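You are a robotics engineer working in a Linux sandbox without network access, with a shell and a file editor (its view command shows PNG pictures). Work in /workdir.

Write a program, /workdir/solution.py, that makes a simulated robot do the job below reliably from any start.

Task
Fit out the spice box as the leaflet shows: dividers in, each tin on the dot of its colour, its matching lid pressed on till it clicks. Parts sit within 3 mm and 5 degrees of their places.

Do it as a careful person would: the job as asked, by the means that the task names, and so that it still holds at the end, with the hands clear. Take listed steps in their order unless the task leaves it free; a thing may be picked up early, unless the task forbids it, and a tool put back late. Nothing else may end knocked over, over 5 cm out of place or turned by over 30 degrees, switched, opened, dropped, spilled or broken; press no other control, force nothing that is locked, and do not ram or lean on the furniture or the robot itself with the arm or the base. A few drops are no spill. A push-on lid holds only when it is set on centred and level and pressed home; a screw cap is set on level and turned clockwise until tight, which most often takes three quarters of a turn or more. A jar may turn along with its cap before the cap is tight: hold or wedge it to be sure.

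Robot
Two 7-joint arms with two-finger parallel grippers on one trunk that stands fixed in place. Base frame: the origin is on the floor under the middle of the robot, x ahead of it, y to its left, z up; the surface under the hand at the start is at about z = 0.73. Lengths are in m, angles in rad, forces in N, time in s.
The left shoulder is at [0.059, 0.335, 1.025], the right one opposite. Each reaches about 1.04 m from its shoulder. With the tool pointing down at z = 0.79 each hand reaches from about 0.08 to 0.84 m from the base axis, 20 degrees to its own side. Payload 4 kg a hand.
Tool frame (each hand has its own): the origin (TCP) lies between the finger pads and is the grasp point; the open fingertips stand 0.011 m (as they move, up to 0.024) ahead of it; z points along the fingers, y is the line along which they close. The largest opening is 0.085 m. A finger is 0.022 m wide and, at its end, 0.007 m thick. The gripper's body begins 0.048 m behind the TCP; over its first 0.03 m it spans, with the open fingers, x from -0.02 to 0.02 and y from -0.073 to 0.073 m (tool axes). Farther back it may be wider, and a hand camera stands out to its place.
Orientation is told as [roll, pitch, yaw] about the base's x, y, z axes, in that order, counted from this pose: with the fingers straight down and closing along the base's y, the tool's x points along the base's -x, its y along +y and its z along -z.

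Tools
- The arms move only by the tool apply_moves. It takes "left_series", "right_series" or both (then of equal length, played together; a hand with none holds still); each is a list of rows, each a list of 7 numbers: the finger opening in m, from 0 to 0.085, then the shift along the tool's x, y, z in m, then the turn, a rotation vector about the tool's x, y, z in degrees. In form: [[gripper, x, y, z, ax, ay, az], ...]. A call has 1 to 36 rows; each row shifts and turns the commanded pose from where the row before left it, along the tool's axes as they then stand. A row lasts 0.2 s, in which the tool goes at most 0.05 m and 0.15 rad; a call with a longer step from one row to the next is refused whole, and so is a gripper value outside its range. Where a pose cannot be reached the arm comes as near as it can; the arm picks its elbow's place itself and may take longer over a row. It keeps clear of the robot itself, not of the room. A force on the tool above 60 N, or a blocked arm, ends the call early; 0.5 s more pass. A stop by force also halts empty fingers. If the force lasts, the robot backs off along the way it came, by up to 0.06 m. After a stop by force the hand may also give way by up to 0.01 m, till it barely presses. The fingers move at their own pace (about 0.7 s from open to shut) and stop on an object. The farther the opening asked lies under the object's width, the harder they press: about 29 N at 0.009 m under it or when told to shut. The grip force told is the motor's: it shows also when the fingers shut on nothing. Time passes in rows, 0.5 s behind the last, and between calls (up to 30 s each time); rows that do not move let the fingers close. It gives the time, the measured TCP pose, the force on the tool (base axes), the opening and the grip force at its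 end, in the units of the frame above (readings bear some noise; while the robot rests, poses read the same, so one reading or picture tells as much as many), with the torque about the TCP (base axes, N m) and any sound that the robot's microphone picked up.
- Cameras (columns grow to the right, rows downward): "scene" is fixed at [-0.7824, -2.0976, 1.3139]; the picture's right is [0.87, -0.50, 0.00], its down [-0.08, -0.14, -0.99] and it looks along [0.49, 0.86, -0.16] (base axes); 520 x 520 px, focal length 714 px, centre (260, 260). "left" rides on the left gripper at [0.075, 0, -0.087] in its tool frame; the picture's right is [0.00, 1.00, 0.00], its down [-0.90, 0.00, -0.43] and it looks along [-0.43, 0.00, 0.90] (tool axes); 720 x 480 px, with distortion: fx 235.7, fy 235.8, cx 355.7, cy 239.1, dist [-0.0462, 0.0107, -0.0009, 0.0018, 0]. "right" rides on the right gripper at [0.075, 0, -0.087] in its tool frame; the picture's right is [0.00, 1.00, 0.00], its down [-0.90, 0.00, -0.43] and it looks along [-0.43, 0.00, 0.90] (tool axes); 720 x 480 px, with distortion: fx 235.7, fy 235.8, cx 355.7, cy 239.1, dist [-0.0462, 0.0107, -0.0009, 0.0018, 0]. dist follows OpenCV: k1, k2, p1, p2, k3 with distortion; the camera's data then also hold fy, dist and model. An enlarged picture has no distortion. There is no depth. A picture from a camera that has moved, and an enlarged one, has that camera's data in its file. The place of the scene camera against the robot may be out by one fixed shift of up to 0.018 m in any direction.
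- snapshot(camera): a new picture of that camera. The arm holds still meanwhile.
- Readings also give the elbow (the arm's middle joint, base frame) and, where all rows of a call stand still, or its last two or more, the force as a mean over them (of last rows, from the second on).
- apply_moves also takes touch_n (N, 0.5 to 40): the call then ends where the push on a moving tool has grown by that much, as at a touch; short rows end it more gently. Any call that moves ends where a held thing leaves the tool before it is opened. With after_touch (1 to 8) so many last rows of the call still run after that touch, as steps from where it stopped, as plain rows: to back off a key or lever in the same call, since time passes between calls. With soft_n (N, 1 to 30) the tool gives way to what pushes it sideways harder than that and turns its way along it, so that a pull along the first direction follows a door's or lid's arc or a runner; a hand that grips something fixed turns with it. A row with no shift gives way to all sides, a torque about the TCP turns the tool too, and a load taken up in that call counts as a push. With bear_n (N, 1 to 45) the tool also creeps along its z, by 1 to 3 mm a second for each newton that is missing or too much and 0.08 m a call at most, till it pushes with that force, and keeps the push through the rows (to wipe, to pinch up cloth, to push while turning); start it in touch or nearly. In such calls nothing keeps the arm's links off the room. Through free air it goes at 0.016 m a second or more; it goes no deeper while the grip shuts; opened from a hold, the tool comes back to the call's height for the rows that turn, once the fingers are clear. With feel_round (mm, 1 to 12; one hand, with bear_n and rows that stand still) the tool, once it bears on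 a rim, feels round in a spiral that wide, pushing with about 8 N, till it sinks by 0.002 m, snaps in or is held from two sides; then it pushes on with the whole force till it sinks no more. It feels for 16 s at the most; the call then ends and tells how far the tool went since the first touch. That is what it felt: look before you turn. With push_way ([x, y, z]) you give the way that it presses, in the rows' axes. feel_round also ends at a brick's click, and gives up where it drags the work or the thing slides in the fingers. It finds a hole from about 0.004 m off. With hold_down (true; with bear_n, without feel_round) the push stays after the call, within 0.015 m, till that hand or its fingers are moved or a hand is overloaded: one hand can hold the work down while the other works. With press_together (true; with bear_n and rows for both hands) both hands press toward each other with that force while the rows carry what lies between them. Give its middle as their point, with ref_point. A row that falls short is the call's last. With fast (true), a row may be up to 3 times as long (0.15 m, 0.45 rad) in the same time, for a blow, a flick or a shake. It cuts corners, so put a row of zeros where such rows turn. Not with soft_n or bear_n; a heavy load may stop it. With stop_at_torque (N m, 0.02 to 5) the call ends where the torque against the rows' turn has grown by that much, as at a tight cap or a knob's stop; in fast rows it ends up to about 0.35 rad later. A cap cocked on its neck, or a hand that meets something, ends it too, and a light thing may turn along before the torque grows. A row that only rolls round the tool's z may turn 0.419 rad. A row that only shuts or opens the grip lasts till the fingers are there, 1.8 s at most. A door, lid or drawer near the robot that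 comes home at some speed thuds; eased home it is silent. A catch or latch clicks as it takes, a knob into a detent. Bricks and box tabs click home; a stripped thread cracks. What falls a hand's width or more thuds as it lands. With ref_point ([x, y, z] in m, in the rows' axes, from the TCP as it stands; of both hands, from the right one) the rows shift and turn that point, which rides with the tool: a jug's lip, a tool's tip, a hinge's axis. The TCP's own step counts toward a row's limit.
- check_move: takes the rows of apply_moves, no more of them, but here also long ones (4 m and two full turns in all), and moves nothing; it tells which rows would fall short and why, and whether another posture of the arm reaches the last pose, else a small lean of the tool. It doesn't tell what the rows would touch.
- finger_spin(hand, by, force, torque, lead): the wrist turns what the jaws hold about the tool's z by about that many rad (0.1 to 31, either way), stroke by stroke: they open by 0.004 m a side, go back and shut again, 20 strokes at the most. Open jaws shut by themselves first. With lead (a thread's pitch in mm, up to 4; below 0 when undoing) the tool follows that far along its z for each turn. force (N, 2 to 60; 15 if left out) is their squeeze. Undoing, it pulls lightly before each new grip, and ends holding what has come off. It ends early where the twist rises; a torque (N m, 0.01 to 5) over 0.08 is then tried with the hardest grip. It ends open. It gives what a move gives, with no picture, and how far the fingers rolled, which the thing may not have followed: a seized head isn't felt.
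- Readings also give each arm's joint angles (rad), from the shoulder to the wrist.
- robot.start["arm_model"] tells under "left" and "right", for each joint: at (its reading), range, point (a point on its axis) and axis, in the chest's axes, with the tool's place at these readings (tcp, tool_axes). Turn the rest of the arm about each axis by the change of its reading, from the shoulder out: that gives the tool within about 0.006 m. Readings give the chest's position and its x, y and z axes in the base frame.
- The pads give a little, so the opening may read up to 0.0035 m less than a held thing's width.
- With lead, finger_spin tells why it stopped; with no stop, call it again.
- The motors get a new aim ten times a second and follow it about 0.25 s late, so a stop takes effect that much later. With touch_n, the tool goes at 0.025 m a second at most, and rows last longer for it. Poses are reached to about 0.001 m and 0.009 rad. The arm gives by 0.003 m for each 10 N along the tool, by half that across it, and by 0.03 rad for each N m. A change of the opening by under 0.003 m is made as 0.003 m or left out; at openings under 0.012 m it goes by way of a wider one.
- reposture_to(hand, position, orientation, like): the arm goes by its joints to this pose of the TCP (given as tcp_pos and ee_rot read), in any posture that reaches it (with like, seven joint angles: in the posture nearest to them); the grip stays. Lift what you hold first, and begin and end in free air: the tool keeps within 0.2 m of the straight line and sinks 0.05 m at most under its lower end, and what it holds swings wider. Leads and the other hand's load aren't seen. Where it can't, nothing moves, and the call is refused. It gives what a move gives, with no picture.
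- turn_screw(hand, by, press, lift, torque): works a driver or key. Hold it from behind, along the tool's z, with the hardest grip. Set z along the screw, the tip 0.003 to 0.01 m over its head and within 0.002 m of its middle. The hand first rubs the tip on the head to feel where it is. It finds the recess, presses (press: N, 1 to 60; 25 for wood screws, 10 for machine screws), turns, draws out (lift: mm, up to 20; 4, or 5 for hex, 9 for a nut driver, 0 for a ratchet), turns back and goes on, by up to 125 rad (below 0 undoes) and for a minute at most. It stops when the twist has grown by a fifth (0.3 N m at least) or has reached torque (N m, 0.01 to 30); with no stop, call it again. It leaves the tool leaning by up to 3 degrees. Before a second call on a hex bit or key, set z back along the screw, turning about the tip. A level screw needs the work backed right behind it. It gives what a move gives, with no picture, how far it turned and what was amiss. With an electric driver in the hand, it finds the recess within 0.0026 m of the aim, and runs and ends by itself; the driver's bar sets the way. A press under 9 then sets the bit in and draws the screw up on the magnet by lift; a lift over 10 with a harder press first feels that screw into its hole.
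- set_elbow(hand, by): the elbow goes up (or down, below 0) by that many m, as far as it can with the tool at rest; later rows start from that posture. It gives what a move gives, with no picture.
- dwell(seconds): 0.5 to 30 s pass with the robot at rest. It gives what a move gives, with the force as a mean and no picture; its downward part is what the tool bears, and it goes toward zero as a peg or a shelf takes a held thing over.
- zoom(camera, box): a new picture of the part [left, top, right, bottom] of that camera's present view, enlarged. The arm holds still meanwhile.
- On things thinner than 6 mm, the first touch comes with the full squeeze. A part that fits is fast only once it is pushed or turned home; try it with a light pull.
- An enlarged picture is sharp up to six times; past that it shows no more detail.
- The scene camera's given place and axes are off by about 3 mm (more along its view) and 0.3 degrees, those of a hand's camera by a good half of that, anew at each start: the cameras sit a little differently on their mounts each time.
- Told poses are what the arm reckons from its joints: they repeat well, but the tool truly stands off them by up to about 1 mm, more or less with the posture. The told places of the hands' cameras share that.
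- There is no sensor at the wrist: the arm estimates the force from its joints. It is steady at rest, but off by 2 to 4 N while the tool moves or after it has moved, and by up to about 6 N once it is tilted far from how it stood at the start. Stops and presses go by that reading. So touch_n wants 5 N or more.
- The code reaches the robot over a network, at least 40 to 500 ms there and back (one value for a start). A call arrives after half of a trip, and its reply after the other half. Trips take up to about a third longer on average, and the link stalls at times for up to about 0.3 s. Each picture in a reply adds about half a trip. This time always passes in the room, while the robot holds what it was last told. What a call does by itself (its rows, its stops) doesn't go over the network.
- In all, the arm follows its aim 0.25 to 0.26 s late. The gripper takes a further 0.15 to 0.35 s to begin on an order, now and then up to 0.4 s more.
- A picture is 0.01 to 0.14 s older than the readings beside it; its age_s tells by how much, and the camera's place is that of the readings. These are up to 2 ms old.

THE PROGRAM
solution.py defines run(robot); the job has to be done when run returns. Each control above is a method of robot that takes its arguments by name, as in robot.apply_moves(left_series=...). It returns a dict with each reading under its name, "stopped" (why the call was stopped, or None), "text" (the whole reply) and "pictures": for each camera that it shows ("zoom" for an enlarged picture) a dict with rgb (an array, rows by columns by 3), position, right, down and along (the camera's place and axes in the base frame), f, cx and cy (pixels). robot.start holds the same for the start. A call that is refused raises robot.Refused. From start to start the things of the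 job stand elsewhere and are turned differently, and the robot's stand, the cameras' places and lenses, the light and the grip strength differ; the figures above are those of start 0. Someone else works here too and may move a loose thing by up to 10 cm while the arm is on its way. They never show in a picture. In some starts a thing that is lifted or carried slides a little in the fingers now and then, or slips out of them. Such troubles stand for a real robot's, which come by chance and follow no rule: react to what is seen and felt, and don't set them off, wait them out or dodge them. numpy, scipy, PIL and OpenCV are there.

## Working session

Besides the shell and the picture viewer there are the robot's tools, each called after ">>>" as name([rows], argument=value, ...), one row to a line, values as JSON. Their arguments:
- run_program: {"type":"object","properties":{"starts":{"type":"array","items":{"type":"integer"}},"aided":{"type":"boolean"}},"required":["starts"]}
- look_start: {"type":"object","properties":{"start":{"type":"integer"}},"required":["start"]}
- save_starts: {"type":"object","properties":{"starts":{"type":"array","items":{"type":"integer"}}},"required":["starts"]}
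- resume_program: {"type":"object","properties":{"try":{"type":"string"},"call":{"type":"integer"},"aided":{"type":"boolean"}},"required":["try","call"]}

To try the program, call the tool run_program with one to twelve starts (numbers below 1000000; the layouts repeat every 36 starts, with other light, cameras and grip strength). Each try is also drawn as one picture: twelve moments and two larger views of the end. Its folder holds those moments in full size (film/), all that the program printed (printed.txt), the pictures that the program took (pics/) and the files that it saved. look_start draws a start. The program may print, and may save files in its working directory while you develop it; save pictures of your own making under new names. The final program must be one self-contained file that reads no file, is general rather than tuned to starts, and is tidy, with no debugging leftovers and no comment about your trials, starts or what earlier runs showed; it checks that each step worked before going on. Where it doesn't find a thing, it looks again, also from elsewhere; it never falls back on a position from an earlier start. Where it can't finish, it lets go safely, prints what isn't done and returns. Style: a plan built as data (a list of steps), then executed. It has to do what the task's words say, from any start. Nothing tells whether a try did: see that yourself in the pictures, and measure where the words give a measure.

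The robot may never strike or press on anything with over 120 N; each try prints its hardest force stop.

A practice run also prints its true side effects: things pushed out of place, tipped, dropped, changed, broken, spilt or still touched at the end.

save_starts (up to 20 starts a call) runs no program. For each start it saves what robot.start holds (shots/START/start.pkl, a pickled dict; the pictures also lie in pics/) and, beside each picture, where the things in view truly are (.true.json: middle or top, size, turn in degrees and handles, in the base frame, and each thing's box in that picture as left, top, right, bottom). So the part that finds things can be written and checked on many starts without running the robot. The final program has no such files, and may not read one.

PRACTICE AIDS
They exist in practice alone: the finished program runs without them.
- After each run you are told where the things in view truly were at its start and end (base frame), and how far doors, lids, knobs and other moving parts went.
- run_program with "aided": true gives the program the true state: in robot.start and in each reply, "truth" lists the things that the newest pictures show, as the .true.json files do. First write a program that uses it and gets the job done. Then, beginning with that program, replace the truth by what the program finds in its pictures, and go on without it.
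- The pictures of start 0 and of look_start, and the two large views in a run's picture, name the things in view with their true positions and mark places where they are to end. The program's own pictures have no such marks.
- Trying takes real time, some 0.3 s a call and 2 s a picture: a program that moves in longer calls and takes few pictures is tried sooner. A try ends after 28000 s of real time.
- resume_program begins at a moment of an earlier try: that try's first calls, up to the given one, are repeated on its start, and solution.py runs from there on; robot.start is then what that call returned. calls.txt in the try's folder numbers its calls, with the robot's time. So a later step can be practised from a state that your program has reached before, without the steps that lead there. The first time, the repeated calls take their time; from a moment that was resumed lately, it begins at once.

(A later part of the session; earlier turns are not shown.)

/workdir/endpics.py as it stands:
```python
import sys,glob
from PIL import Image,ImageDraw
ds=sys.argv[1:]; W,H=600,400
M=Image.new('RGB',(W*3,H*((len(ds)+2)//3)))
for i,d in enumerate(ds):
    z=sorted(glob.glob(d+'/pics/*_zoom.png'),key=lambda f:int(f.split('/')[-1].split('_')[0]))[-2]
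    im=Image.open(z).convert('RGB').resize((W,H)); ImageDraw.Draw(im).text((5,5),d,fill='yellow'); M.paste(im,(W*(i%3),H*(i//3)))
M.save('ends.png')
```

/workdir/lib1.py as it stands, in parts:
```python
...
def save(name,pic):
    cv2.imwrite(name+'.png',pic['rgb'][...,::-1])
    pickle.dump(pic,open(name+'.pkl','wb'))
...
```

```bash
cd /workdir; cat > e039.txt <<'E'
59: spice box middle [0.565, 0.334, 0.754], turned -92.0 degrees; long divider middle [0.565, 0.334, 0.762], turned -92.0 degrees; short divider middle [0.567, 0.392, 0.762], turned -2.0 degrees; short divider middle [0.562, 0.277, 0.762], turned 178.0 degrees; short divider middle [0.564, 0.334, 0.762], turned 178.0 degrees; red tin middle [0.596, 0.42, 0.775], turned -51.0 degrees; yellow tin middle [0.595, 0.362, 0.775], turned 12.0 degrees; green tin middle [0.593, 0.304, 0.775], turned 79.0 degrees; blue tin middle [0.59, 0.246, 0.775], turned -66.0 degrees; orange tin middle [0.54, 0.423, 0.775], turned 154.0 degrees; black tin middle [0.537, 0.365, 0.775], turned 34.0 degrees; white tin middle [0.534, 0.307, 0.775], turned 141.0 degrees; purple tin middle [0.533, 0.248, 0.775], turned 32.0 degrees; red lid middle [0.596, 0.42, 0.801], turned -10.0 degrees; yellow lid middle [0.595, 0.362, 0.801], turned -108.0 degrees; green lid middle [0.593, 0.304, 0.801], turned 99.0 degrees
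63: spice box middle [0.568, 0.286, 0.754], turned -92.0 degrees; long divider middle [0.568, 0.286, 0.762], turned -92.0 degrees; short divider middle [0.57, 0.344, 0.762], turned 178.0 degrees; short divider middle [0.568, 0.286, 0.762], turned 178.0 degrees; short divider middle [0.566, 0.228, 0.762], turned -2.0 degrees; yellow tin middle [0.599, 0.315, 0.775], turned -48.0 degrees; green tin middle [0.597, 0.257, 0.775], turned 71.0 degrees; blue tin middle [0.594, 0.197, 0.775], turned -152.0 degrees; orange tin middle [0.543, 0.374, 0.775], turned -34.0 degrees; black tin middle [0.542, 0.317, 0.775], turned -88.0 degrees; white tin middle [0.538, 0.258, 0.775], turned 80.0 degrees; purple tin middle [0.536, 0.2, 0.775], turned 14.0 degrees; red lid middle [0.601, 0.372, 0.801], turned -14.0 degrees; yellow lid middle [0.599, 0.315, 0.801], turned 1.0 degrees; green lid middle [0.597, 0.257, 0.801], turned 31.0 degrees; blue lid middle [0.594, 0.197, 0.801], turned -26.0 degrees
64: spice box middle [0.554, 0.299, 0.754], turned -92.0 degrees; long divider middle [0.554, 0.299, 0.762], turned -92.0 degrees; short divider middle [0.553, 0.241, 0.762], turned 178.0 degrees; short divider middle [0.556, 0.357, 0.762], turned -1.0 degrees; short divider middle [0.554, 0.299, 0.762], turned 179.0 degrees; red tin middle [0.586, 0.386, 0.775], turned -149.0 degrees; yellow tin middle [0.585, 0.327, 0.775], turned -97.0 degrees; green tin middle [0.583, 0.27, 0.775], turned 39.0 degrees; blue tin middle [0.581, 0.212, 0.775], turned 154.0 degrees; orange tin middle [0.528, 0.388, 0.775], turned 55.0 degrees; black tin middle [0.526, 0.329, 0.775], turned 29.0 degrees; white tin middle [0.524, 0.271, 0.775], turned 128.0 degrees; purple tin middle [0.524, 0.213, 0.775], turned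 -42.0 degrees; red lid middle [0.586, 0.386, 0.801], turned 74.0 degrees; yellow lid middle [0.585, 0.327, 0.801], turned 34.0 degrees; green lid middle [0.583, 0.27, 0.801], turned -79.0 degrees
71: spice box middle [0.4, 0.202, 0.754], turned 3.0 degrees; long divider middle [0.4, 0.202, 0.762], turned 3.0 degrees; short divider middle [0.342, 0.2, 0.762], turned -87.0 degrees; short divider middle [0.4, 0.203, 0.762], turned -87.0 degrees; short divider middle [0.458, 0.205, 0.762], turned -87.0 degrees; yellow tin middle [0.371, 0.231, 0.775], turned -1.0 degrees; green tin middle [0.428, 0.233, 0.775], turned 159.0 degrees; blue tin middle [0.486, 0.236, 0.775], turned -8.0 degrees; orange tin middle [0.316, 0.169, 0.775], turned 12.0 degrees; black tin middle [0.372, 0.172, 0.775], turned -93.0 degrees; white tin middle [0.43, 0.175, 0.775], turned -52.0 degrees; purple tin middle [0.488, 0.178, 0.775], turned 60.0 degrees; red lid middle [0.312, 0.227, 0.801], turned -60.0 degrees; yellow lid middle [0.371, 0.231, 0.801], turned 129.0 degrees; green lid middle [0.428, 0.233, 0.801], turned 164.0 degrees; blue lid middle [0.486, 0.236, 0.801], turned -28.0 degrees
39: spice box middle [0.454, 0.351, 0.754], turned -91.0 degrees; long divider middle [0.454, 0.351, 0.762], turned -91.0 degrees; short divider middle [0.455, 0.351, 0.762], turned 179.0 degrees; short divider middle [0.456, 0.409, 0.762], turned 179.0 degrees; short divider middle [0.453, 0.293, 0.762], turned 179.0 degrees; red tin middle [0.487, 0.437, 0.775], turned 85.0 degrees; yellow tin middle [0.485, 0.38, 0.775], turned -121.0 degrees; green tin middle [0.484, 0.322, 0.775], turned -74.0 degrees; blue tin middle [0.483, 0.263, 0.775], turned -6.0 degrees; orange tin middle [0.428, 0.439, 0.775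], turned -128.0 degrees; black tin middle [0.426, 0.382, 0.775], turned -67.0 degrees; white tin middle [0.425, 0.323, 0.775], turned -40.0 degrees; purple tin middle [0.424, 0.264, 0.775], turned 141.0 degrees; red lid middle [0.487, 0.437, 0.801], turned -1.0 degrees; yellow lid middle [0.485, 0.38, 0.801], turned -38.0 degrees; green lid middle [0.484, 0.322, 0.801], turned -57.0 degrees
43: spice box middle [0.485, 0.278, 0.754], turned -15.0 degrees; long divider middle [0.485, 0.278, 0.762], turned -15.0 degrees; short divider middle [0.541, 0.262, 0.762], turned 75.0 degrees; short divider middle [0.485, 0.277, 0.762], turned 75.0 degrees; short divider middle [0.429, 0.292, 0.762], turned -105.0 degrees; red tin middle [0.409, 0.329, 0.775], turned 54.0 degrees; orange tin middle [0.394, 0.273, 0.775], turned 48.0 degrees; black tin middle [0.45, 0.257, 0.775], turned 34.0 degrees; white tin middle [0.506, 0.241, 0.775], turned -114.0 degrees; purple tin middle [0.561, 0.227, 0.775], turned -96.0 degrees; red lid middle [0.409, 0.329, 0.801], turned 145.0 degrees; yellow lid middle [0.465, 0.313, 0.801], turned 106.0 degrees; green lid middle [0.519, 0.298, 0.801], turned 53.0 degrees; blue lid middle [0.577, 0.282, 0.801], turned 135.0 degrees; orange lid middle [0.394, 0.273, 0.801], turned -40.0 degrees; black lid middle [0.45, 0.257, 0.801], turned -93.0 degrees
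E
python3 endchk.py e039.txt; python3 endpics.py runs/039*
```

```text
59 15 parts; worst 1.4 mm (orange tin); with box yaw unrounded 1.3; worst turn 0 deg; heights [np.float64(0.762), np.float64(0.775), np.float64(0.801)]
63 15 parts; worst 2.2 mm (black tin); with box yaw unrounded 2.1; worst turn 0 deg; heights [np.float64(0.762), np.float64(0.775), np.float64(0.801)]
64 15 parts; worst 2.0 mm (purple tin); with box yaw unrounded 1.4; worst turn 1 deg; heights [np.float64(0.762), np.float64(0.775), np.float64(0.801)]
71 15 parts; worst 2.1 mm (yellow tin); with box yaw unrounded 2.0; worst turn 0 deg; heights [np.float64(0.762), np.float64(0.775), np.float64(0.801)]
39 15 parts; worst 2.5 mm (red tin); with box yaw unrounded 2.2; worst turn 0 deg; heights [np.float64(0.762), np.float64(0.775), np.float64(0.801)]
43 15 parts; worst 1.6 mm (green lid); with box yaw unrounded 1.7; worst turn 0 deg; heights [np.float64(0.762), np.float64(0.775), np.float64(0.801)]
```

View /workdir/ends.png

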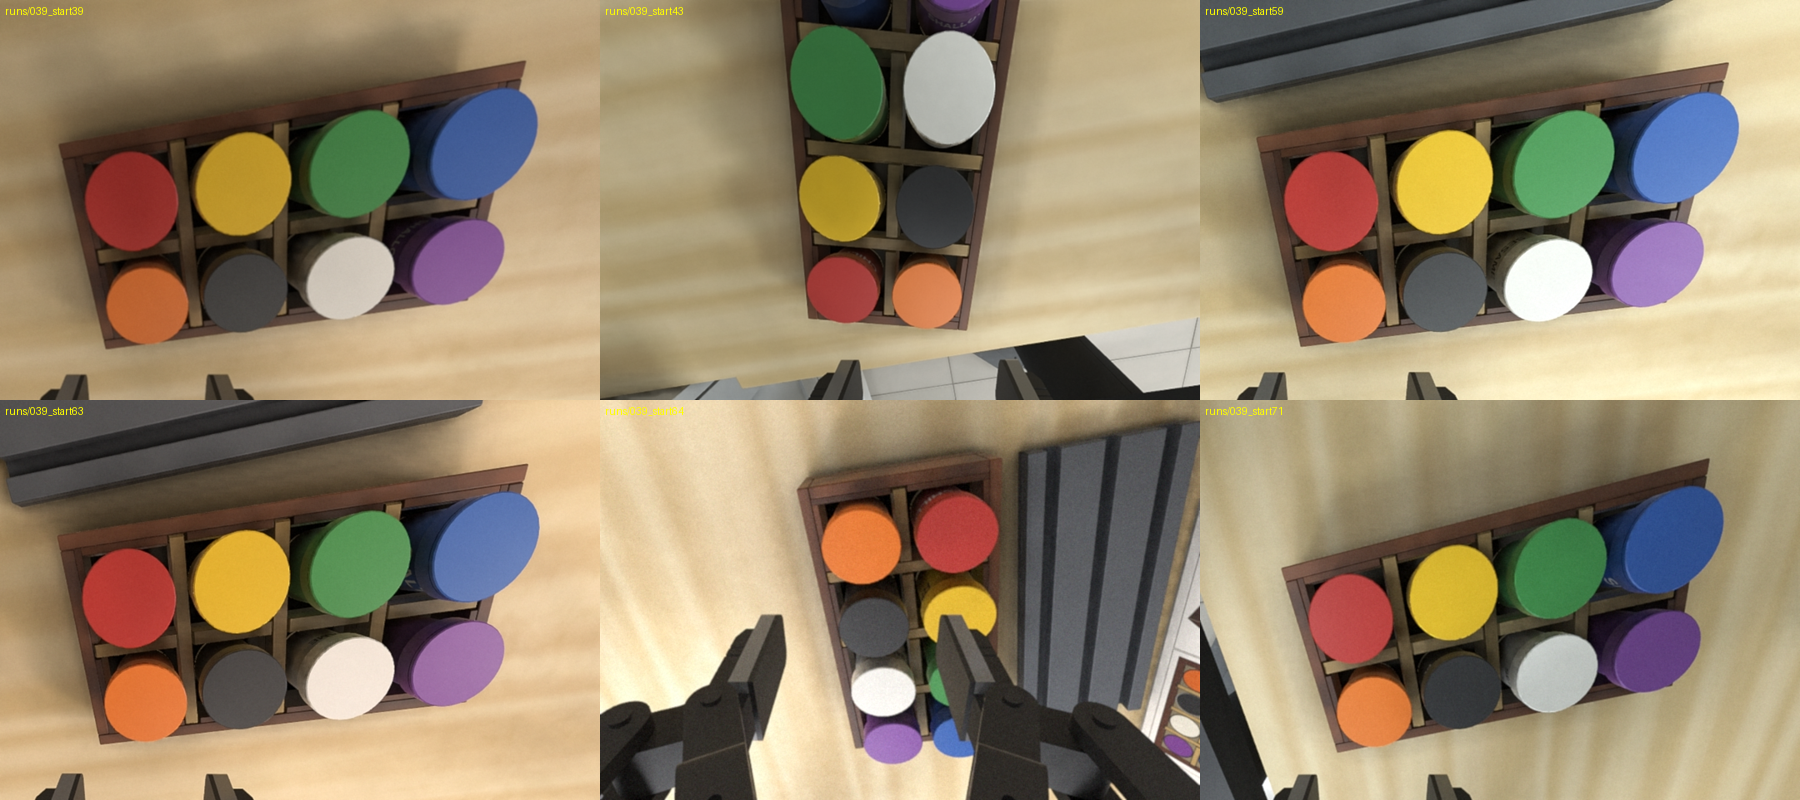

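```bash
cd /workdir; d=runs/039_start59; sed -n 30,135p $d/calls.txt | awk '{printf "%s:%s:%s ", $1,$2,substr($4,1,5)} END{print ""}'; ls $d/pics/*_zoom.png | sort -t/ -k4 -n | head -24 | xargs -n1 basename | tr '\n' ' '
```

```text
30:33.8:snaps 31:35.6:apply 32:35.7:snaps 33:37.7:apply 34:37.8:snaps 35:44.2:apply 36:44.3:zoom 37:48.3:apply 38:48.4:zoom 39:52.4:apply 40:52.5:zoom 41:55.1:apply 42:55.2:zoom 43:72.8:apply 44:75.7:repos 45:75.8:check 46:78.8:apply 47:78.9:zoom 48:79.9:apply 49:83.1:apply 50:83.2:zoom 51:85.0:apply 52:85.1:zoom 53:86.5:apply 54:87.5:apply 55:87.6:check 56:89.1:apply 57:89.2:zoom 58:90.7:apply 59:90.8:zoom 60:91.9:apply 61:92.8:apply 62:93.8:apply 63:94.8:apply 64:95.8:apply 65:96.8:apply 66:97.8:apply 67:98.7:apply 68:99.5:apply 69:100.5:apply 70:101.5:apply 71:102.5:apply 72:103.4:apply 73:104.4:apply 74:105.4:apply 75:106.4:apply 76:108.7:apply 77:110.3:apply 78:111.7:apply 79:112.8:apply 80:114.4:apply 81:115.4:apply 82:118.6:apply 83:119.8:apply 84:121.0:apply 85:122.1:apply 86:123.3:apply 87:124.7:apply 88:125.9:apply 89:127.3:apply 90:128.1:apply 91:131.0:apply 92:131.1:snaps 93:133.0:apply 94:133.1:snaps 95:135.1:apply 96:135.2:snaps 97:137.2:apply 98:137.2:snaps 99:139.3:apply 100:139.3:snaps 101:141.2:apply 102:141.2:snaps 103:143.3:apply 104:143.3:snaps 105:145.2:apply 106:145.2:snaps 107:147.2:apply 108:147.3:snaps 109:149.3:apply 110:149.4:snaps 111:151.4:apply 112:151.5:snaps 113:153.3:apply 114:153.4:snaps 115:155.4:apply 116:155.5:snaps 117:157.3:apply 118:157.4:snaps 119:159.4:apply 120:159.5:snaps 121:192.0:apply 122:192.0:snaps 123:193.9:apply 124:193.9:snaps 125:195.8:apply 126:195.8:snaps 127:197.9:apply 128:197.9:snaps 129:199.8:apply 130:199.8:snaps 131:201.7:apply 132:201.8:snaps 133:203.8:apply 134:203.9:snaps 135:205.8:apply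 
043_zoom.png 045_zoom.png 048_zoom.png 050_zoom.png 057_zoom.png 060_zoom.png 063_zoom.png 068_zoom.png 071_zoom.png 177_zoom.png 179_zoom.png 181_zoom.png 183_zoom.png 187_zoom.png 189_zoom.png 191_zoom.png 193_zoom.png 199_zoom.png 202_zoom.png 218_zoom.png 222_zoom.png 224_zoom.png 229_zoom.png 231_zoom.png 
```

```bash
cd /workdir; d=runs/039_start59; sed -n 135,260p $d/calls.txt | awk '{printf "%s:%s:%s ", $1,$2,substr($4,1,5)} END{print ""}'; python3 - <<'E'
from PIL import Image,ImageDraw
d='runs/039_start59/pics/'
L=['068','071','177','179','181','183','187','189','191','193','199','202']
W,H=480,320
M=Image.new('RGB',(W*4,H*3))
for i,n in enumerate(L):
    im=Image.open(d+n+'_zoom.png').convert('RGB').resize((W,H)); ImageDraw.Draw(im).text((5,5),n,fill='red'); M.paste(im,(W*(i%4),H*(i//4)))
M.save('m.png')
E
```

```text
135:205.8:apply 136:205.8:snaps 137:207.7:apply 138:207.7:snaps 139:209.8:apply 140:209.8:snaps 141:211.7:apply 142:211.7:snaps 143:213.6:apply 144:213.7:snaps 145:215.9:apply 146:215.9:snaps 147:217.8:apply 148:217.8:snaps 149:219.7:apply 150:219.7:snaps 151:253.1:apply 152:253.1:zoom 153:256.8:apply 154:256.8:zoom 155:260.9:apply 156:260.9:zoom 157:264.6:apply 158:264.6:zoom 159:281.2:apply 160:283.0:apply 161:283.0:zoom 162:286.7:apply 163:286.7:zoom 164:290.8:apply 165:290.8:zoom 166:294.5:apply 167:294.6:zoom 168:306.1:apply 169:311.9:repos 170:313.1:check 171:316.0:apply 172:316.1:zoom 173:317.1:apply 174:320.3:apply 175:320.4:zoom 176:322.2:apply 177:323.6:apply 178:324.6:apply 179:324.8:check 180:326.6:apply 181:332.4:apply 182:334.7:apply 183:336.1:apply 184:337.7:apply 185:339.1:apply 186:340.2:apply 187:340.3:check 188:341.7:apply 189:341.8:zoom 190:342.8:apply 191:343.8:apply 192:347.0:apply 193:347.1:zoom 194:348.9:apply 195:349.0:zoom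 196:350.4:apply 197:351.4:apply 198:351.5:check 199:353.5:apply 200:353.6:zoom 201:355.0:apply 202:355.1:zoom 203:356.2:apply 204:357.2:apply 205:358.2:apply 206:359.2:apply 207:360.1:apply 208:361.1:apply 209:362.1:apply 210:363.1:apply 211:363.9:apply 212:364.8:apply 213:365.8:apply 214:366.8:apply 215:367.8:apply 216:368.8:apply 217:369.7:apply 218:370.7:apply 219:374.0:apply 220:375.6:apply 221:377.0:apply 222:378.1:apply 223:378.2:zoom 224:378.4:zoom 225:378.9:check 226:383.1:apply 227:383.2:zoom 228:384.2:apply 229:387.4:apply 230:387.5:zoom 231:389.4:apply 232:389.4:zoom 233:390.9:apply 234:391.9:apply 235:391.9:check 236:393.5:apply 237:393.6:zoom 238:395.1:apply 239:395.2:zoom 240:396.3:apply 241:397.3:apply 242:398.3:apply 243:399.3:apply 244:400.3:apply 245:401.2:apply 246:402.2:apply 247:403.2:apply 248:404.0:apply 249:405.0:apply 250:405.9:apply 251:406.9:apply 252:407.9:apply 253:408.9:apply 254:409.9:apply 255:410.9:apply 256:414.0:apply 257:416.0:apply 258:417.4:apply 259:418.6:apply 260:418.7:zoom 
```

View /workdir/m.png

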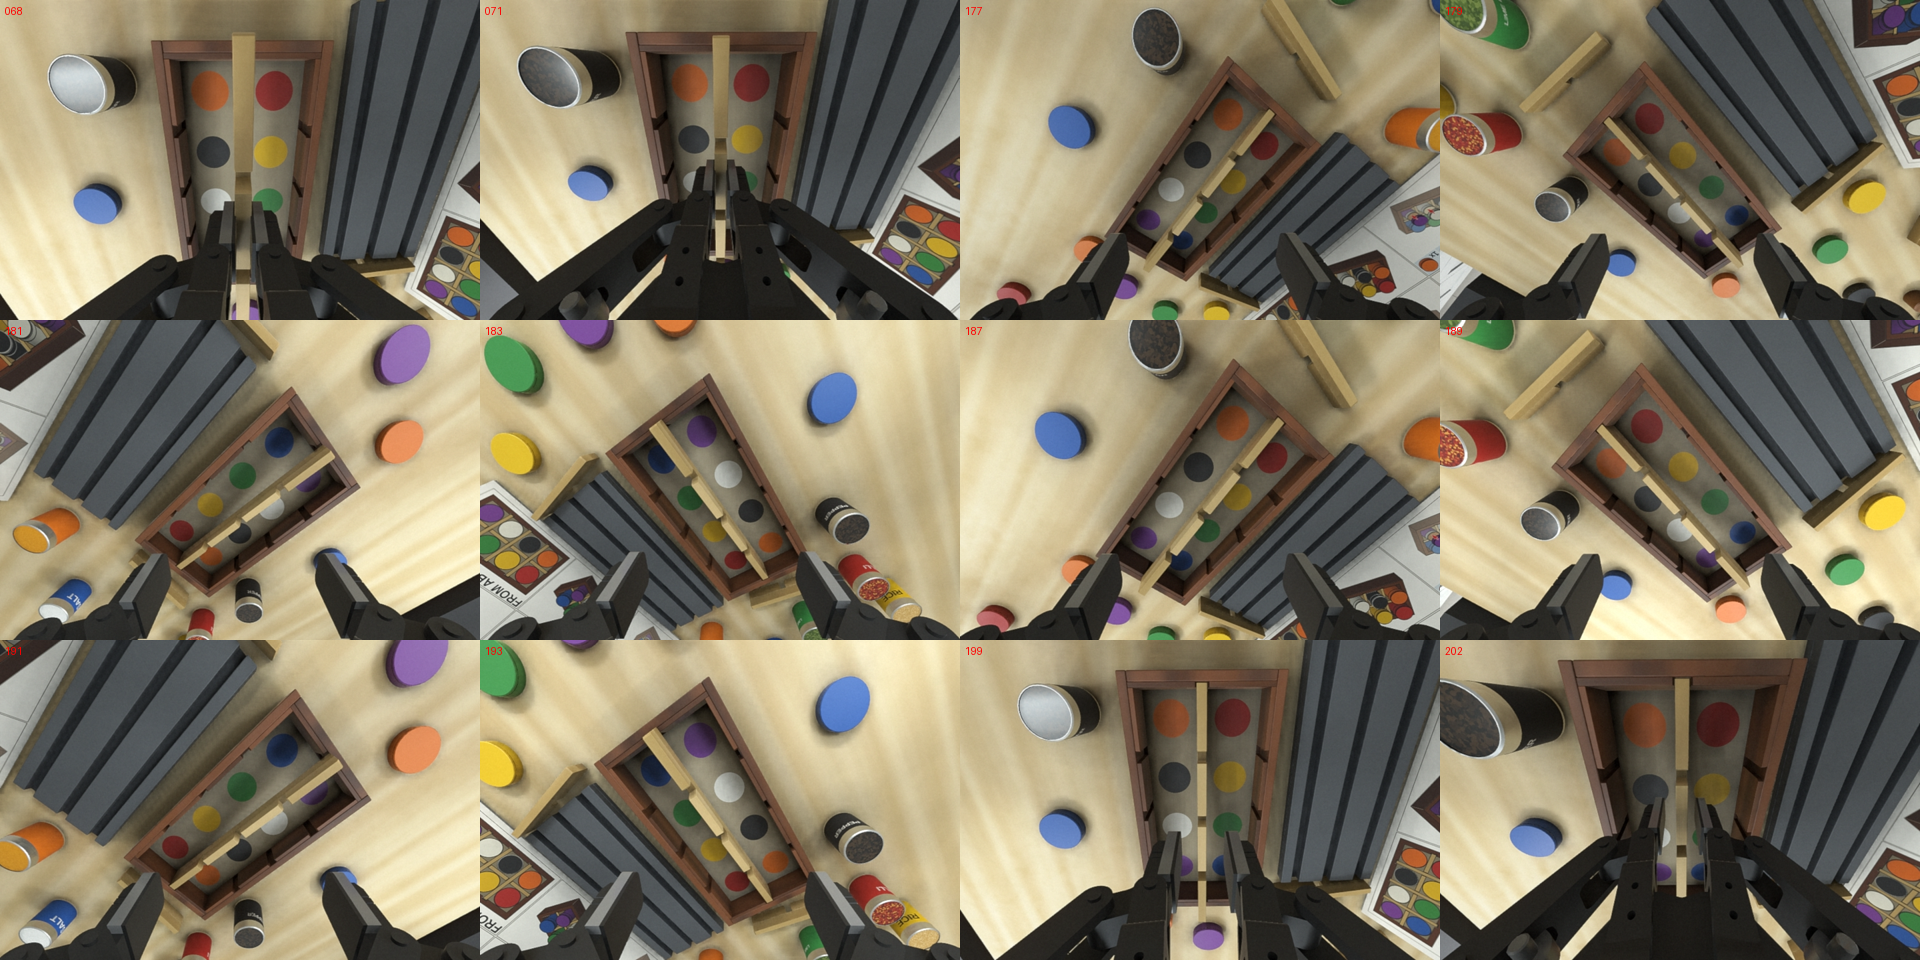

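>>> run_program(starts=[45,50,51,53,54,55], aided=false)

```text
start 45: the program ran to its end; ended at 1192 s after 857 calls; force stops 0; side effects: none; picture: runs/040_start45/film.png
truly, at the start (base frame, m): spice box middle [0.561, 0.4, 0.754], turned -90.0 degrees; long divider middle [0.681, 0.4, 0.754], turned -90.0 degrees; short divider middle [0.721, 0.474, 0.754], turned -90.0 degrees; short divider middle [0.613, 0.6, 0.746], turned -115.0 degrees; short divider middle [0.653, 0.464, 0.746], turned 87.0 degrees; red tin middle [0.652, 0.728, 0.759], turned -126.0 degrees; yellow tin middle [0.454, 0.853, 0.759], turned -160.0 degrees; green tin middle [0.43, 0.492, 0.759], turned 93.0 degrees; blue tin middle [0.556, 0.71, 0.759], turned -133.0 degrees; orange tin middle [0.453, 0.762, 0.759], turned -71.0 degrees; black tin middle [0.76, 0.733, 0.759], turned 18.0 degrees; white tin middle [0.449, 0.655, 0.759], turned 175.0 degrees; purple tin middle [0.706, 0.61, 0.759], turned 32.0 degrees; red lid middle [0.531, 0.024, 0.737], turned 78.0 degrees; yellow lid middle [0.598, 0.177, 0.737], turned -61.0 degrees; green lid middle [0.421, 0.354, 0.737], turned -146.0 degrees
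truly, at the end (base frame, m): spice box middle [0.561, 0.4, 0.754], turned -90.0 degrees; long divider middle [0.561, 0.4, 0.762], turned -90.0 degrees; short divider middle [0.561, 0.4, 0.762], turned -180.0 degrees; short divider middle [0.561, 0.458, 0.762], turned -180.0 degrees; short divider middle [0.561, 0.342, 0.762], turned -180.0 degrees; red tin middle [0.591, 0.487, 0.775], turned -111.0 degrees; yellow tin middle [0.591, 0.429, 0.775], turned -175.0 degrees; green tin middle [0.592, 0.371, 0.775], turned 102.0 degrees; blue tin middle [0.591, 0.312, 0.775], turned -148.0 degrees; orange tin middle [0.533, 0.487, 0.775], turned -71.0 degrees; black tin middle [0.532, 0.428, 0.775], turned 32.0 degrees; purple tin middle [0.532, 0.312, 0.775], turned 17.0 degrees; red lid middle [0.591, 0.487, 0.801], turned 63.0 degrees; yellow lid middle [0.591, 0.429, 0.801], turned -92.0 degrees; green lid middle [0.592, 0.371, 0.801], turned -101.0 degrees; blue lid middle [0.591, 0.312, 0.801], turned -79.0 degrees
orange lid: stopped in row 8 (left hand): the held thing left the tool; the commanded pose is now the measured one

start 50: the program ran to its end; ended at 1039 s after 810 calls; force stops 0; side effects: none; picture: runs/040_start50/film.png
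truly, at the start (base frame, m): spice box middle [0.431, 0.41, 0.754], turned 170.0 degrees; long divider middle [0.681, 0.3, 0.754], turned -90.0 degrees; short divider middle [0.469, 0.08, 0.746], turned -126.0 degrees; short divider middle [0.721, 0.226, 0.754], turned -90.0 degrees; short divider middle [0.694, 0.558, 0.746], turned 84.0 degrees; red tin middle [0.455, 0.571, 0.759], turned -69.0 degrees; yellow tin middle [0.619, 0.566, 0.759], turned 74.0 degrees; green tin middle [0.586, 0.155, 0.759], turned 70.0 degrees; blue tin middle [0.355, 0.56, 0.759], turned 174.0 degrees; orange tin middle [0.494, 0.682, 0.759], turned -48.0 degrees; black tin middle [0.611, 0.377, 0.759], turned 11.0 degrees; white tin middle [0.604, 0.676, 0.759], turned -64.0 degrees; purple tin middle [0.791, 0.577, 0.759], turned -73.0 degrees; red lid middle [0.555, 0.247, 0.737], turned -11.0 degrees; yellow lid middle [0.663, 0.109, 0.737], turned -35.0 degrees; green lid middle [0.513, -0.019, 0.737], turned -172.0 degrees
truly, at the end (base frame, m): spice box middle [0.432, 0.41, 0.754], turned 170.0 degrees; long divider middle [0.432, 0.41, 0.762], turned -10.0 degrees; short divider middle [0.431, 0.409, 0.762], turned -100.0 degrees; short divider middle [0.375, 0.419, 0.762], turned -100.0 degrees; short divider middle [0.488, 0.4, 0.762], turned 80.0 degrees; red tin middle [0.513, 0.367, 0.775], turned -79.0 degrees; yellow tin middle [0.456, 0.377, 0.775], turned 64.0 degrees; green tin middle [0.399, 0.386, 0.775], turned 75.0 degrees; blue tin middle [0.342, 0.397, 0.775], turned 149.0 degrees; orange tin middle [0.523, 0.424, 0.775], turned -57.0 degrees; black tin middle [0.466, 0.434, 0.775], turned 58.0 degrees; white tin middle [0.408, 0.443, 0.775],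 turned -59.0 degrees; purple tin middle [0.352, 0.452, 0.775], turned 8.0 degrees; red lid middle [0.513, 0.367, 0.801], turned -50.0 degrees; yellow lid middle [0.456, 0.377, 0.801], turned 16.0 degrees; green lid middle [0.399, 0.386, 0.801], turned 179.0 degrees
long divider: the long divider has slid in the fingers
long divider: the long divider has slid in the fingers
black tin: the black tin is not where it was

start 51: the program ran to its end; ended at 986 s after 782 calls; force stops 0; side effects: none; picture: runs/040_start51/film.png
truly, at the start (base frame, m): spice box middle [0.589, 0.328, 0.754], turned -87.0 degrees; long divider middle [0.731, 0.35, 0.754], turned -90.0 degrees; short divider middle [0.687, 0.451, 0.746], turned -89.0 degrees; short divider middle [0.771, 0.276, 0.754], turned -90.0 degrees; short divider middle [0.811, 0.35, 0.754], turned -90.0 degrees; red tin middle [0.653, 0.798, 0.759], turned -79.0 degrees; yellow tin middle [0.655, 0.675, 0.759], turned 21.0 degrees; green tin middle [0.408, 0.428, 0.759], turned -122.0 degrees; blue tin middle [0.463, 0.709, 0.759], turned 173.0 degrees; orange tin middle [0.519, 0.539, 0.759], turned 116.0 degrees; black tin middle [0.583, 0.511, 0.759], turned -91.0 degrees; white tin middle [0.516, 0.612, 0.759], turned -116.0 degrees; purple tin middle [0.693, 0.549, 0.759], turned -88.0 degrees; red lid middle [0.488, -0.048, 0.737], turned 91.0 degrees; yellow lid middle [0.72, 0.15, 0.737], turned 63.0 degrees; green lid middle [0.599, 0.122, 0.737], turned -102.0 degrees
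truly, at the end (base frame, m): spice box middle [0.589, 0.328, 0.754], turned -87.0 degrees; long divider middle [0.589, 0.328, 0.762], turned -87.0 degrees; short divider middle [0.586, 0.386, 0.762], turned 3.0 degrees; short divider middle [0.589, 0.328, 0.762], turned 4.0 degrees; short divider middle [0.592, 0.27, 0.762], turned -177.0 degrees; red tin middle [0.613, 0.415, 0.775], turned -151.0 degrees; yellow tin middle [0.616, 0.358, 0.775], turned -37.0 degrees; orange tin middle [0.556, 0.414, 0.775], turned 134.0 degrees; black tin middle [0.558, 0.356, 0.775], turned -58.0 degrees; white tin middle [0.563, 0.297, 0.775], turned -98.0 degrees; purple tin middle [0.565, 0.24, 0.775], turned -99.0 degrees; red lid middle [0.613, 0.415, 0.801], turned 95.0 degrees; yellow lid middle [0.616, 0.358, 0.801], turned 37.0 degrees; green lid middle [0.621, 0.3, 0.801], turned -39.0 degrees; blue lid middle [0.624, 0.243, 0.801], turned -137.0 degrees; orange lid middle [0.556, 0.414, 0.801], turned 25.0 degrees
yellow tin: the yellow tin has slid in the fingers
red tin: the red tin has slid in the fingers

start 53: the program ran to its end; ended at 998 s after 746 calls; force stops 0; side effects: none; picture: runs/040_start53/film.png
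truly, at the start (base frame, m): spice box middle [0.459, 0.335, 0.754], turned 106.0 degrees; long divider middle [0.664, 0.289, 0.754], turned -94.0 degrees; short divider middle [0.73, 0.653, 0.746], turned -176.0 degrees; short divider middle [0.698, 0.212, 0.754], turned -94.0 degrees; short divider middle [0.595, 0.328, 0.746], turned 71.0 degrees; red tin middle [0.507, 0.68, 0.759], turned 132.0 degrees; yellow tin middle [0.587, 0.695, 0.759], turned -119.0 degrees; green tin middle [0.336, 0.617, 0.759], turned 84.0 degrees; blue tin middle [0.367, 0.535, 0.759], turned 41.0 degrees; orange tin middle [0.61, 0.465, 0.759], turned 0.0 degrees; black tin middle [0.546, 0.537, 0.759], turned -45.0 degrees; white tin middle [0.613, 0.589, 0.759], turned 0.0 degrees; purple tin middle [0.74, 0.473, 0.759], turned -40.0 degrees; red lid middle [0.478, -0.015, 0.737], turned 65.0 degrees; yellow lid middle [0.723, 0.087, 0.737], turned 177.0 degrees; green lid middle [0.405, 0.1, 0.737], turned -89.0 degrees
truly, at the end (base frame, m): spice box middle [0.459, 0.335, 0.754], turned 106.0 degrees; long divider middle [0.459, 0.335, 0.762], turned 106.0 degrees; short divider middle [0.458, 0.336, 0.762], turned -164.0 degrees; short divider middle [0.474, 0.28, 0.762], turned 16.0 degrees; red tin middle [0.456, 0.243, 0.775], turned 60.0 degrees; yellow tin middle [0.439, 0.301, 0.775], turned -177.0 degrees; green tin middle [0.423, 0.355, 0.775], turned 10.0 degrees; blue tin middle [0.407, 0.411, 0.775], turned 42.0 degrees; orange tin middle [0.511, 0.259, 0.775], turned -44.0 degrees; black tin middle [0.495, 0.315, 0.775], turned -104.0 degrees; white tin middle [0.478, 0.371, 0.775], turned -59.0 degrees; red lid middle [0.456, 0.243, 0.801], turned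 81.0 degrees; yellow lid middle [0.439, 0.301, 0.801], turned 162.0 degrees; green lid middle [0.423, 0.355, 0.801], turned -88.0 degrees; blue lid middle [0.407, 0.411, 0.801], turned 28.0 degrees; orange lid middle [0.511, 0.259, 0.801], turned -84.0 degrees
red tin: the red tin is not where it was

start 54: the program ran to its end; ended at 1528 s after 870 calls; force stops 0; side effects: none; picture: runs/040_start54/film.png
truly, at the start (base frame, m): spice box middle [0.613, 0.405, 0.754], turned -90.0 degrees; long divider middle [0.697, 0.317, 0.734], turned -90.0 degrees; short divider middle [0.745, 0.721, 0.746], turned -94.0 degrees; short divider middle [0.749, 0.594, 0.746], turned -130.0 degrees; short divider middle [0.486, 0.403, 0.746], turned -123.0 degrees; red tin middle [0.483, 0.587, 0.759], turned 160.0 degrees; yellow tin middle [0.651, 0.704, 0.759], turned 12.0 degrees; green tin middle [0.563, 0.585, 0.759], turned -51.0 degrees; blue tin middle [0.654, 0.607, 0.759], turned -108.0 degrees; orange tin middle [0.632, 0.782, 0.759], turned -118.0 degrees; black tin middle [0.457, 0.766, 0.759], turned -174.0 degrees; white tin middle [0.492, 0.504, 0.759], turned 126.0 degrees; purple tin middle [0.413, 0.655, 0.759], turned -176.0 degrees; red lid middle [0.514, 0.227, 0.737], turned -87.0 degrees; yellow lid middle [0.534, 0.115, 0.737], turned 105.0 degrees; green lid middle [0.647, 0.222, 0.737], turned 86.0 degrees
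truly, at the end (base frame, m): spice box middle [0.613, 0.405, 0.754], turned -90.0 degrees; long divider middle [0.613, 0.405, 0.762], turned 90.0 degrees; short divider middle [0.613, 0.347, 0.762], turned -180.0 degrees; short divider middle [0.613, 0.405, 0.762], turned -180.0 degrees; short divider middle [0.612, 0.463, 0.762], turned -180.0 degrees; red tin middle [0.642, 0.492, 0.775], turned -174.0 degrees; orange tin middle [0.584, 0.491, 0.775], turned -119.0 degrees; black tin middle [0.584, 0.434, 0.775], turned -174.0 degrees; white tin middle [0.584, 0.375, 0.775], turned 157.0 degrees; purple tin middle [0.584, 0.318, 0.775], turned 155.0 degrees; red lid middle [0.642, 0.492, 0.801], turned -41.0 degrees; yellow lid middle [0.642, 0.434, 0.801], turned -179.0 degrees; green lid middle [0.643, 0.376, 0.801], turned -169.0 degrees; blue lid middle [0.643, 0.318, 0.801], turned 159.0 degrees; orange lid middle [0.584, 0.491, 0.802], turned 147.0 degrees; black lid middle [0.584, 0.434, 0.801], turned -55.0 degrees
short divider: the short divider has slid in the fingers
red tin: the red tin is not where it was

start 55: the program ran to its end; ended at 1214 s after 779 calls; force stops 0; side effects: none; picture: runs/040_start55/film.png
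truly, at the start (base frame, m): spice box middle [0.538, 0.396, 0.754], turned -95.0 degrees; long divider middle [0.657, 0.393, 0.754], turned -90.0 degrees; short divider middle [0.722, 0.64, 0.746], turned -17.0 degrees; short divider middle [0.697, 0.319, 0.754], turned -90.0 degrees; short divider middle [0.737, 0.392, 0.754], turned -90.0 degrees; red tin middle [0.355, 0.611, 0.759], turned -28.0 degrees; yellow tin middle [0.315, 0.726, 0.759], turned -45.0 degrees; green tin middle [0.374, 0.344, 0.759], turned 23.0 degrees; blue tin middle [0.435, 0.597, 0.759], turned -138.0 degrees; orange tin middle [0.608, 0.583, 0.759], turned -172.0 degrees; black tin middle [0.668, 0.725, 0.759], turned 163.0 degrees; white tin middle [0.512, 0.711, 0.759], turned 151.0 degrees; purple tin middle [0.527, 0.622, 0.759], turned 9.0 degrees; red lid middle [0.341, 0.245, 0.737], turned -168.0 degrees; yellow lid middle [0.549, 0.108, 0.737], turned -2.0 degrees; green lid middle [0.655, 0.177, 0.737], turned -85.0 degrees
truly, at the end (base frame, m): spice box middle [0.538, 0.396, 0.754], turned -95.0 degrees; long divider middle [0.538, 0.396, 0.762], turned -95.0 degrees; short divider middle [0.543, 0.453, 0.762], turned -5.0 degrees; short divider middle [0.537, 0.396, 0.762], turned -5.0 degrees; short divider middle [0.533, 0.338, 0.762], turned 175.0 degrees; green tin middle [0.564, 0.365, 0.775], turned 63.0 degrees; blue tin middle [0.558, 0.306, 0.775], turned -158.0 degrees; orange tin middle [0.518, 0.486, 0.775], turned -156.0 degrees; black tin middle [0.513, 0.428, 0.775], turned 172.0 degrees; purple tin middle [0.501, 0.313, 0.775], turned -22.0 degrees; red lid middle [0.574, 0.481, 0.801], turned -113.0 degrees; yellow lid middle [0.569, 0.423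, 0.801], turned -22.0 degrees; green lid middle [0.564, 0.365, 0.801], turned -31.0 degrees; blue lid middle [0.558, 0.306, 0.801], turned 155.0 degrees; orange lid middle [0.518, 0.486, 0.801], turned 24.0 degrees; black lid middle [0.513, 0.428, 0.801], turned -30.0 degrees
short divider: the short divider has slid in the fingers
short divider: the short divider has slid in the fingers
purple tin: the purple tin is not where it was
```

```bash
cd /workdir; cat > e040.txt <<'E'
45: spice box middle [0.561, 0.4, 0.754], turned -90.0 degrees; long divider middle [0.561, 0.4, 0.762], turned -90.0 degrees; short divider middle [0.561, 0.4, 0.762], turned -180.0 degrees; short divider middle [0.561, 0.458, 0.762], turned -180.0 degrees; short divider middle [0.561, 0.342, 0.762], turned -180.0 degrees; red tin middle [0.591, 0.487, 0.775], turned -111.0 degrees; yellow tin middle [0.591, 0.429, 0.775], turned -175.0 degrees; green tin middle [0.592, 0.371, 0.775], turned 102.0 degrees; blue tin middle [0.591, 0.312, 0.775], turned -148.0 degrees; orange tin middle [0.533, 0.487, 0.775], turned -71.0 degrees; black tin middle [0.532, 0.428, 0.775], turned 32.0 degrees; purple tin middle [0.532, 0.312, 0.775], turned 17.0 degrees; red lid middle [0.591, 0.487, 0.801], turned 63.0 degrees; yellow lid middle [0.591, 0.429, 0.801], turned -92.0 degrees; green lid middle [0.592, 0.371, 0.801], turned -101.0 degrees; blue lid middle [0.591, 0.312, 0.801], turned -79.0 degrees
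50: spice box middle [0.432, 0.41, 0.754], turned 170.0 degrees; long divider middle [0.432, 0.41, 0.762], turned -10.0 degrees; short divider middle [0.431, 0.409, 0.762], turned -100.0 degrees; short divider middle [0.375, 0.419, 0.762], turned -100.0 degrees; short divider middle [0.488, 0.4, 0.762], turned 80.0 degrees; red tin middle [0.513, 0.367, 0.775], turned -79.0 degrees; yellow tin middle [0.456, 0.377, 0.775], turned 64.0 degrees; green tin middle [0.399, 0.386, 0.775], turned 75.0 degrees; blue tin middle [0.342, 0.397, 0.775], turned 149.0 degrees; orange tin middle [0.523, 0.424, 0.775], turned -57.0 degrees; black tin middle [0.466, 0.434, 0.775], turned 58.0 degrees; white tin middle [0.408, 0.443, 0.775], turned -59.0 degrees; purple tin middle [0.352, 0.452, 0.775], turned 8.0 degrees; red lid middle [0.513, 0.367, 0.801], turned -50.0 degrees; yellow lid middle [0.456, 0.377, 0.801], turned 16.0 degrees; green lid middle [0.399, 0.386, 0.801], turned 179.0 degrees
51: spice box middle [0.589, 0.328, 0.754], turned -87.0 degrees; long divider middle [0.589, 0.328, 0.762], turned -87.0 degrees; short divider middle [0.586, 0.386, 0.762], turned 3.0 degrees; short divider middle [0.589, 0.328, 0.762], turned 4.0 degrees; short divider middle [0.592, 0.27, 0.762], turned -177.0 degrees; red tin middle [0.613, 0.415, 0.775], turned -151.0 degrees; yellow tin middle [0.616, 0.358, 0.775], turned -37.0 degrees; orange tin middle [0.556, 0.414, 0.775], turned 134.0 degrees; black tin middle [0.558, 0.356, 0.775], turned -58.0 degrees; white tin middle [0.563, 0.297, 0.775], turned -98.0 degrees; purple tin middle [0.565, 0.24, 0.775], turned -99.0 degrees; red lid middle [0.613, 0.415, 0.801], turned 95.0 degrees; yellow lid middle [0.616, 0.358, 0.801], turned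 37.0 degrees; green lid middle [0.621, 0.3, 0.801], turned -39.0 degrees; blue lid middle [0.624, 0.243, 0.801], turned -137.0 degrees; orange lid middle [0.556, 0.414, 0.801], turned 25.0 degrees
53: spice box middle [0.459, 0.335, 0.754], turned 106.0 degrees; long divider middle [0.459, 0.335, 0.762], turned 106.0 degrees; short divider middle [0.458, 0.336, 0.762], turned -164.0 degrees; short divider middle [0.474, 0.28, 0.762], turned 16.0 degrees; red tin middle [0.456, 0.243, 0.775], turned 60.0 degrees; yellow tin middle [0.439, 0.301, 0.775], turned -177.0 degrees; green tin middle [0.423, 0.355, 0.775], turned 10.0 degrees; blue tin middle [0.407, 0.411, 0.775], turned 42.0 degrees; orange tin middle [0.511, 0.259, 0.775], turned -44.0 degrees; black tin middle [0.495, 0.315, 0.775], turned -104.0 degrees; white tin middle [0.478, 0.371, 0.775], turned -59.0 degrees; red lid middle [0.456, 0.243, 0.801], turned 81.0 degrees; yellow lid middle [0.439, 0.301, 0.801], turned 162.0 degrees; green lid middle [0.423, 0.355, 0.801], turned -88.0 degrees; blue lid middle [0.407, 0.411, 0.801], turned 28.0 degrees; orange lid middle [0.511, 0.259, 0.801], turned -84.0 degrees
54: spice box middle [0.613, 0.405, 0.754], turned -90.0 degrees; long divider middle [0.613, 0.405, 0.762], turned 90.0 degrees; short divider middle [0.613, 0.347, 0.762], turned -180.0 degrees; short divider middle [0.613, 0.405, 0.762], turned -180.0 degrees; short divider middle [0.612, 0.463, 0.762], turned -180.0 degrees; red tin middle [0.642, 0.492, 0.775], turned -174.0 degrees; orange tin middle [0.584, 0.491, 0.775], turned -119.0 degrees; black tin middle [0.584, 0.434, 0.775], turned -174.0 degrees; white tin middle [0.584, 0.375, 0.775], turned 157.0 degrees; purple tin middle [0.584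, 0.318, 0.775], turned 155.0 degrees; red lid middle [0.642, 0.492, 0.801], turned -41.0 degrees; yellow lid middle [0.642, 0.434, 0.801], turned -179.0 degrees; green lid middle [0.643, 0.376, 0.801], turned -169.0 degrees; blue lid middle [0.643, 0.318, 0.801], turned 159.0 degrees; orange lid middle [0.584, 0.491, 0.802], turned 147.0 degrees; black lid middle [0.584, 0.434, 0.801], turned -55.0 degrees
55: spice box middle [0.538, 0.396, 0.754], turned -95.0 degrees; long divider middle [0.538, 0.396, 0.762], turned -95.0 degrees; short divider middle [0.543, 0.453, 0.762], turned -5.0 degrees; short divider middle [0.537, 0.396, 0.762], turned -5.0 degrees; short divider middle [0.533, 0.338, 0.762], turned 175.0 degrees; green tin middle [0.564, 0.365, 0.775], turned 63.0 degrees; blue tin middle [0.558, 0.306, 0.775], turned -158.0 degrees; orange tin middle [0.518, 0.486, 0.775], turned -156.0 degrees; black tin middle [0.513, 0.428, 0.775], turned 172.0 degrees; purple tin middle [0.501, 0.313, 0.775], turned -22.0 degrees; red lid middle [0.574, 0.481, 0.801], turned -113.0 degrees; yellow lid middle [0.569, 0.423, 0.801], turned -22.0 degrees; green lid middle [0.564, 0.365, 0.801], turned -31.0 degrees; blue lid middle [0.558, 0.306, 0.801], turned 155.0 degrees; orange lid middle [0.518, 0.486, 0.801], turned 24.0 degrees; black lid middle [0.513, 0.428, 0.801], turned -30.0 degrees
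E
python3 endchk.py e040.txt; python3 endpics.py runs/040*
```

```text
45 15 parts; worst 2.0 mm (green tin); with box yaw unrounded 2.0; worst turn 0 deg; heights [np.float64(0.762), np.float64(0.775), np.float64(0.801)]
50 15 parts; worst 1.8 mm (purple tin); with box yaw unrounded 1.4; worst turn 0 deg; heights [np.float64(0.762), np.float64(0.775), np.float64(0.801)]
51 15 parts; worst 1.6 mm (green lid); with box yaw unrounded 1.6; worst turn 1 deg; heights [np.float64(0.762), np.float64(0.775), np.float64(0.801)]
53 15 parts; worst 1.9 mm (yellow tin); with box yaw unrounded 1.9; worst turn 0 deg; heights [np.float64(0.762), np.float64(0.775), np.float64(0.801)]
54 15 parts; worst 1.0 mm (orange tin); with box yaw unrounded 1.0; worst turn 0 deg; heights [np.float64(0.762), np.float64(0.775), np.float64(0.801), np.float64(0.802)]
55 15 parts; worst 1.5 mm (blue tin); with box yaw unrounded 1.7; worst turn 0 deg; heights [np.float64(0.762), np.float64(0.775), np.float64(0.801)]
```

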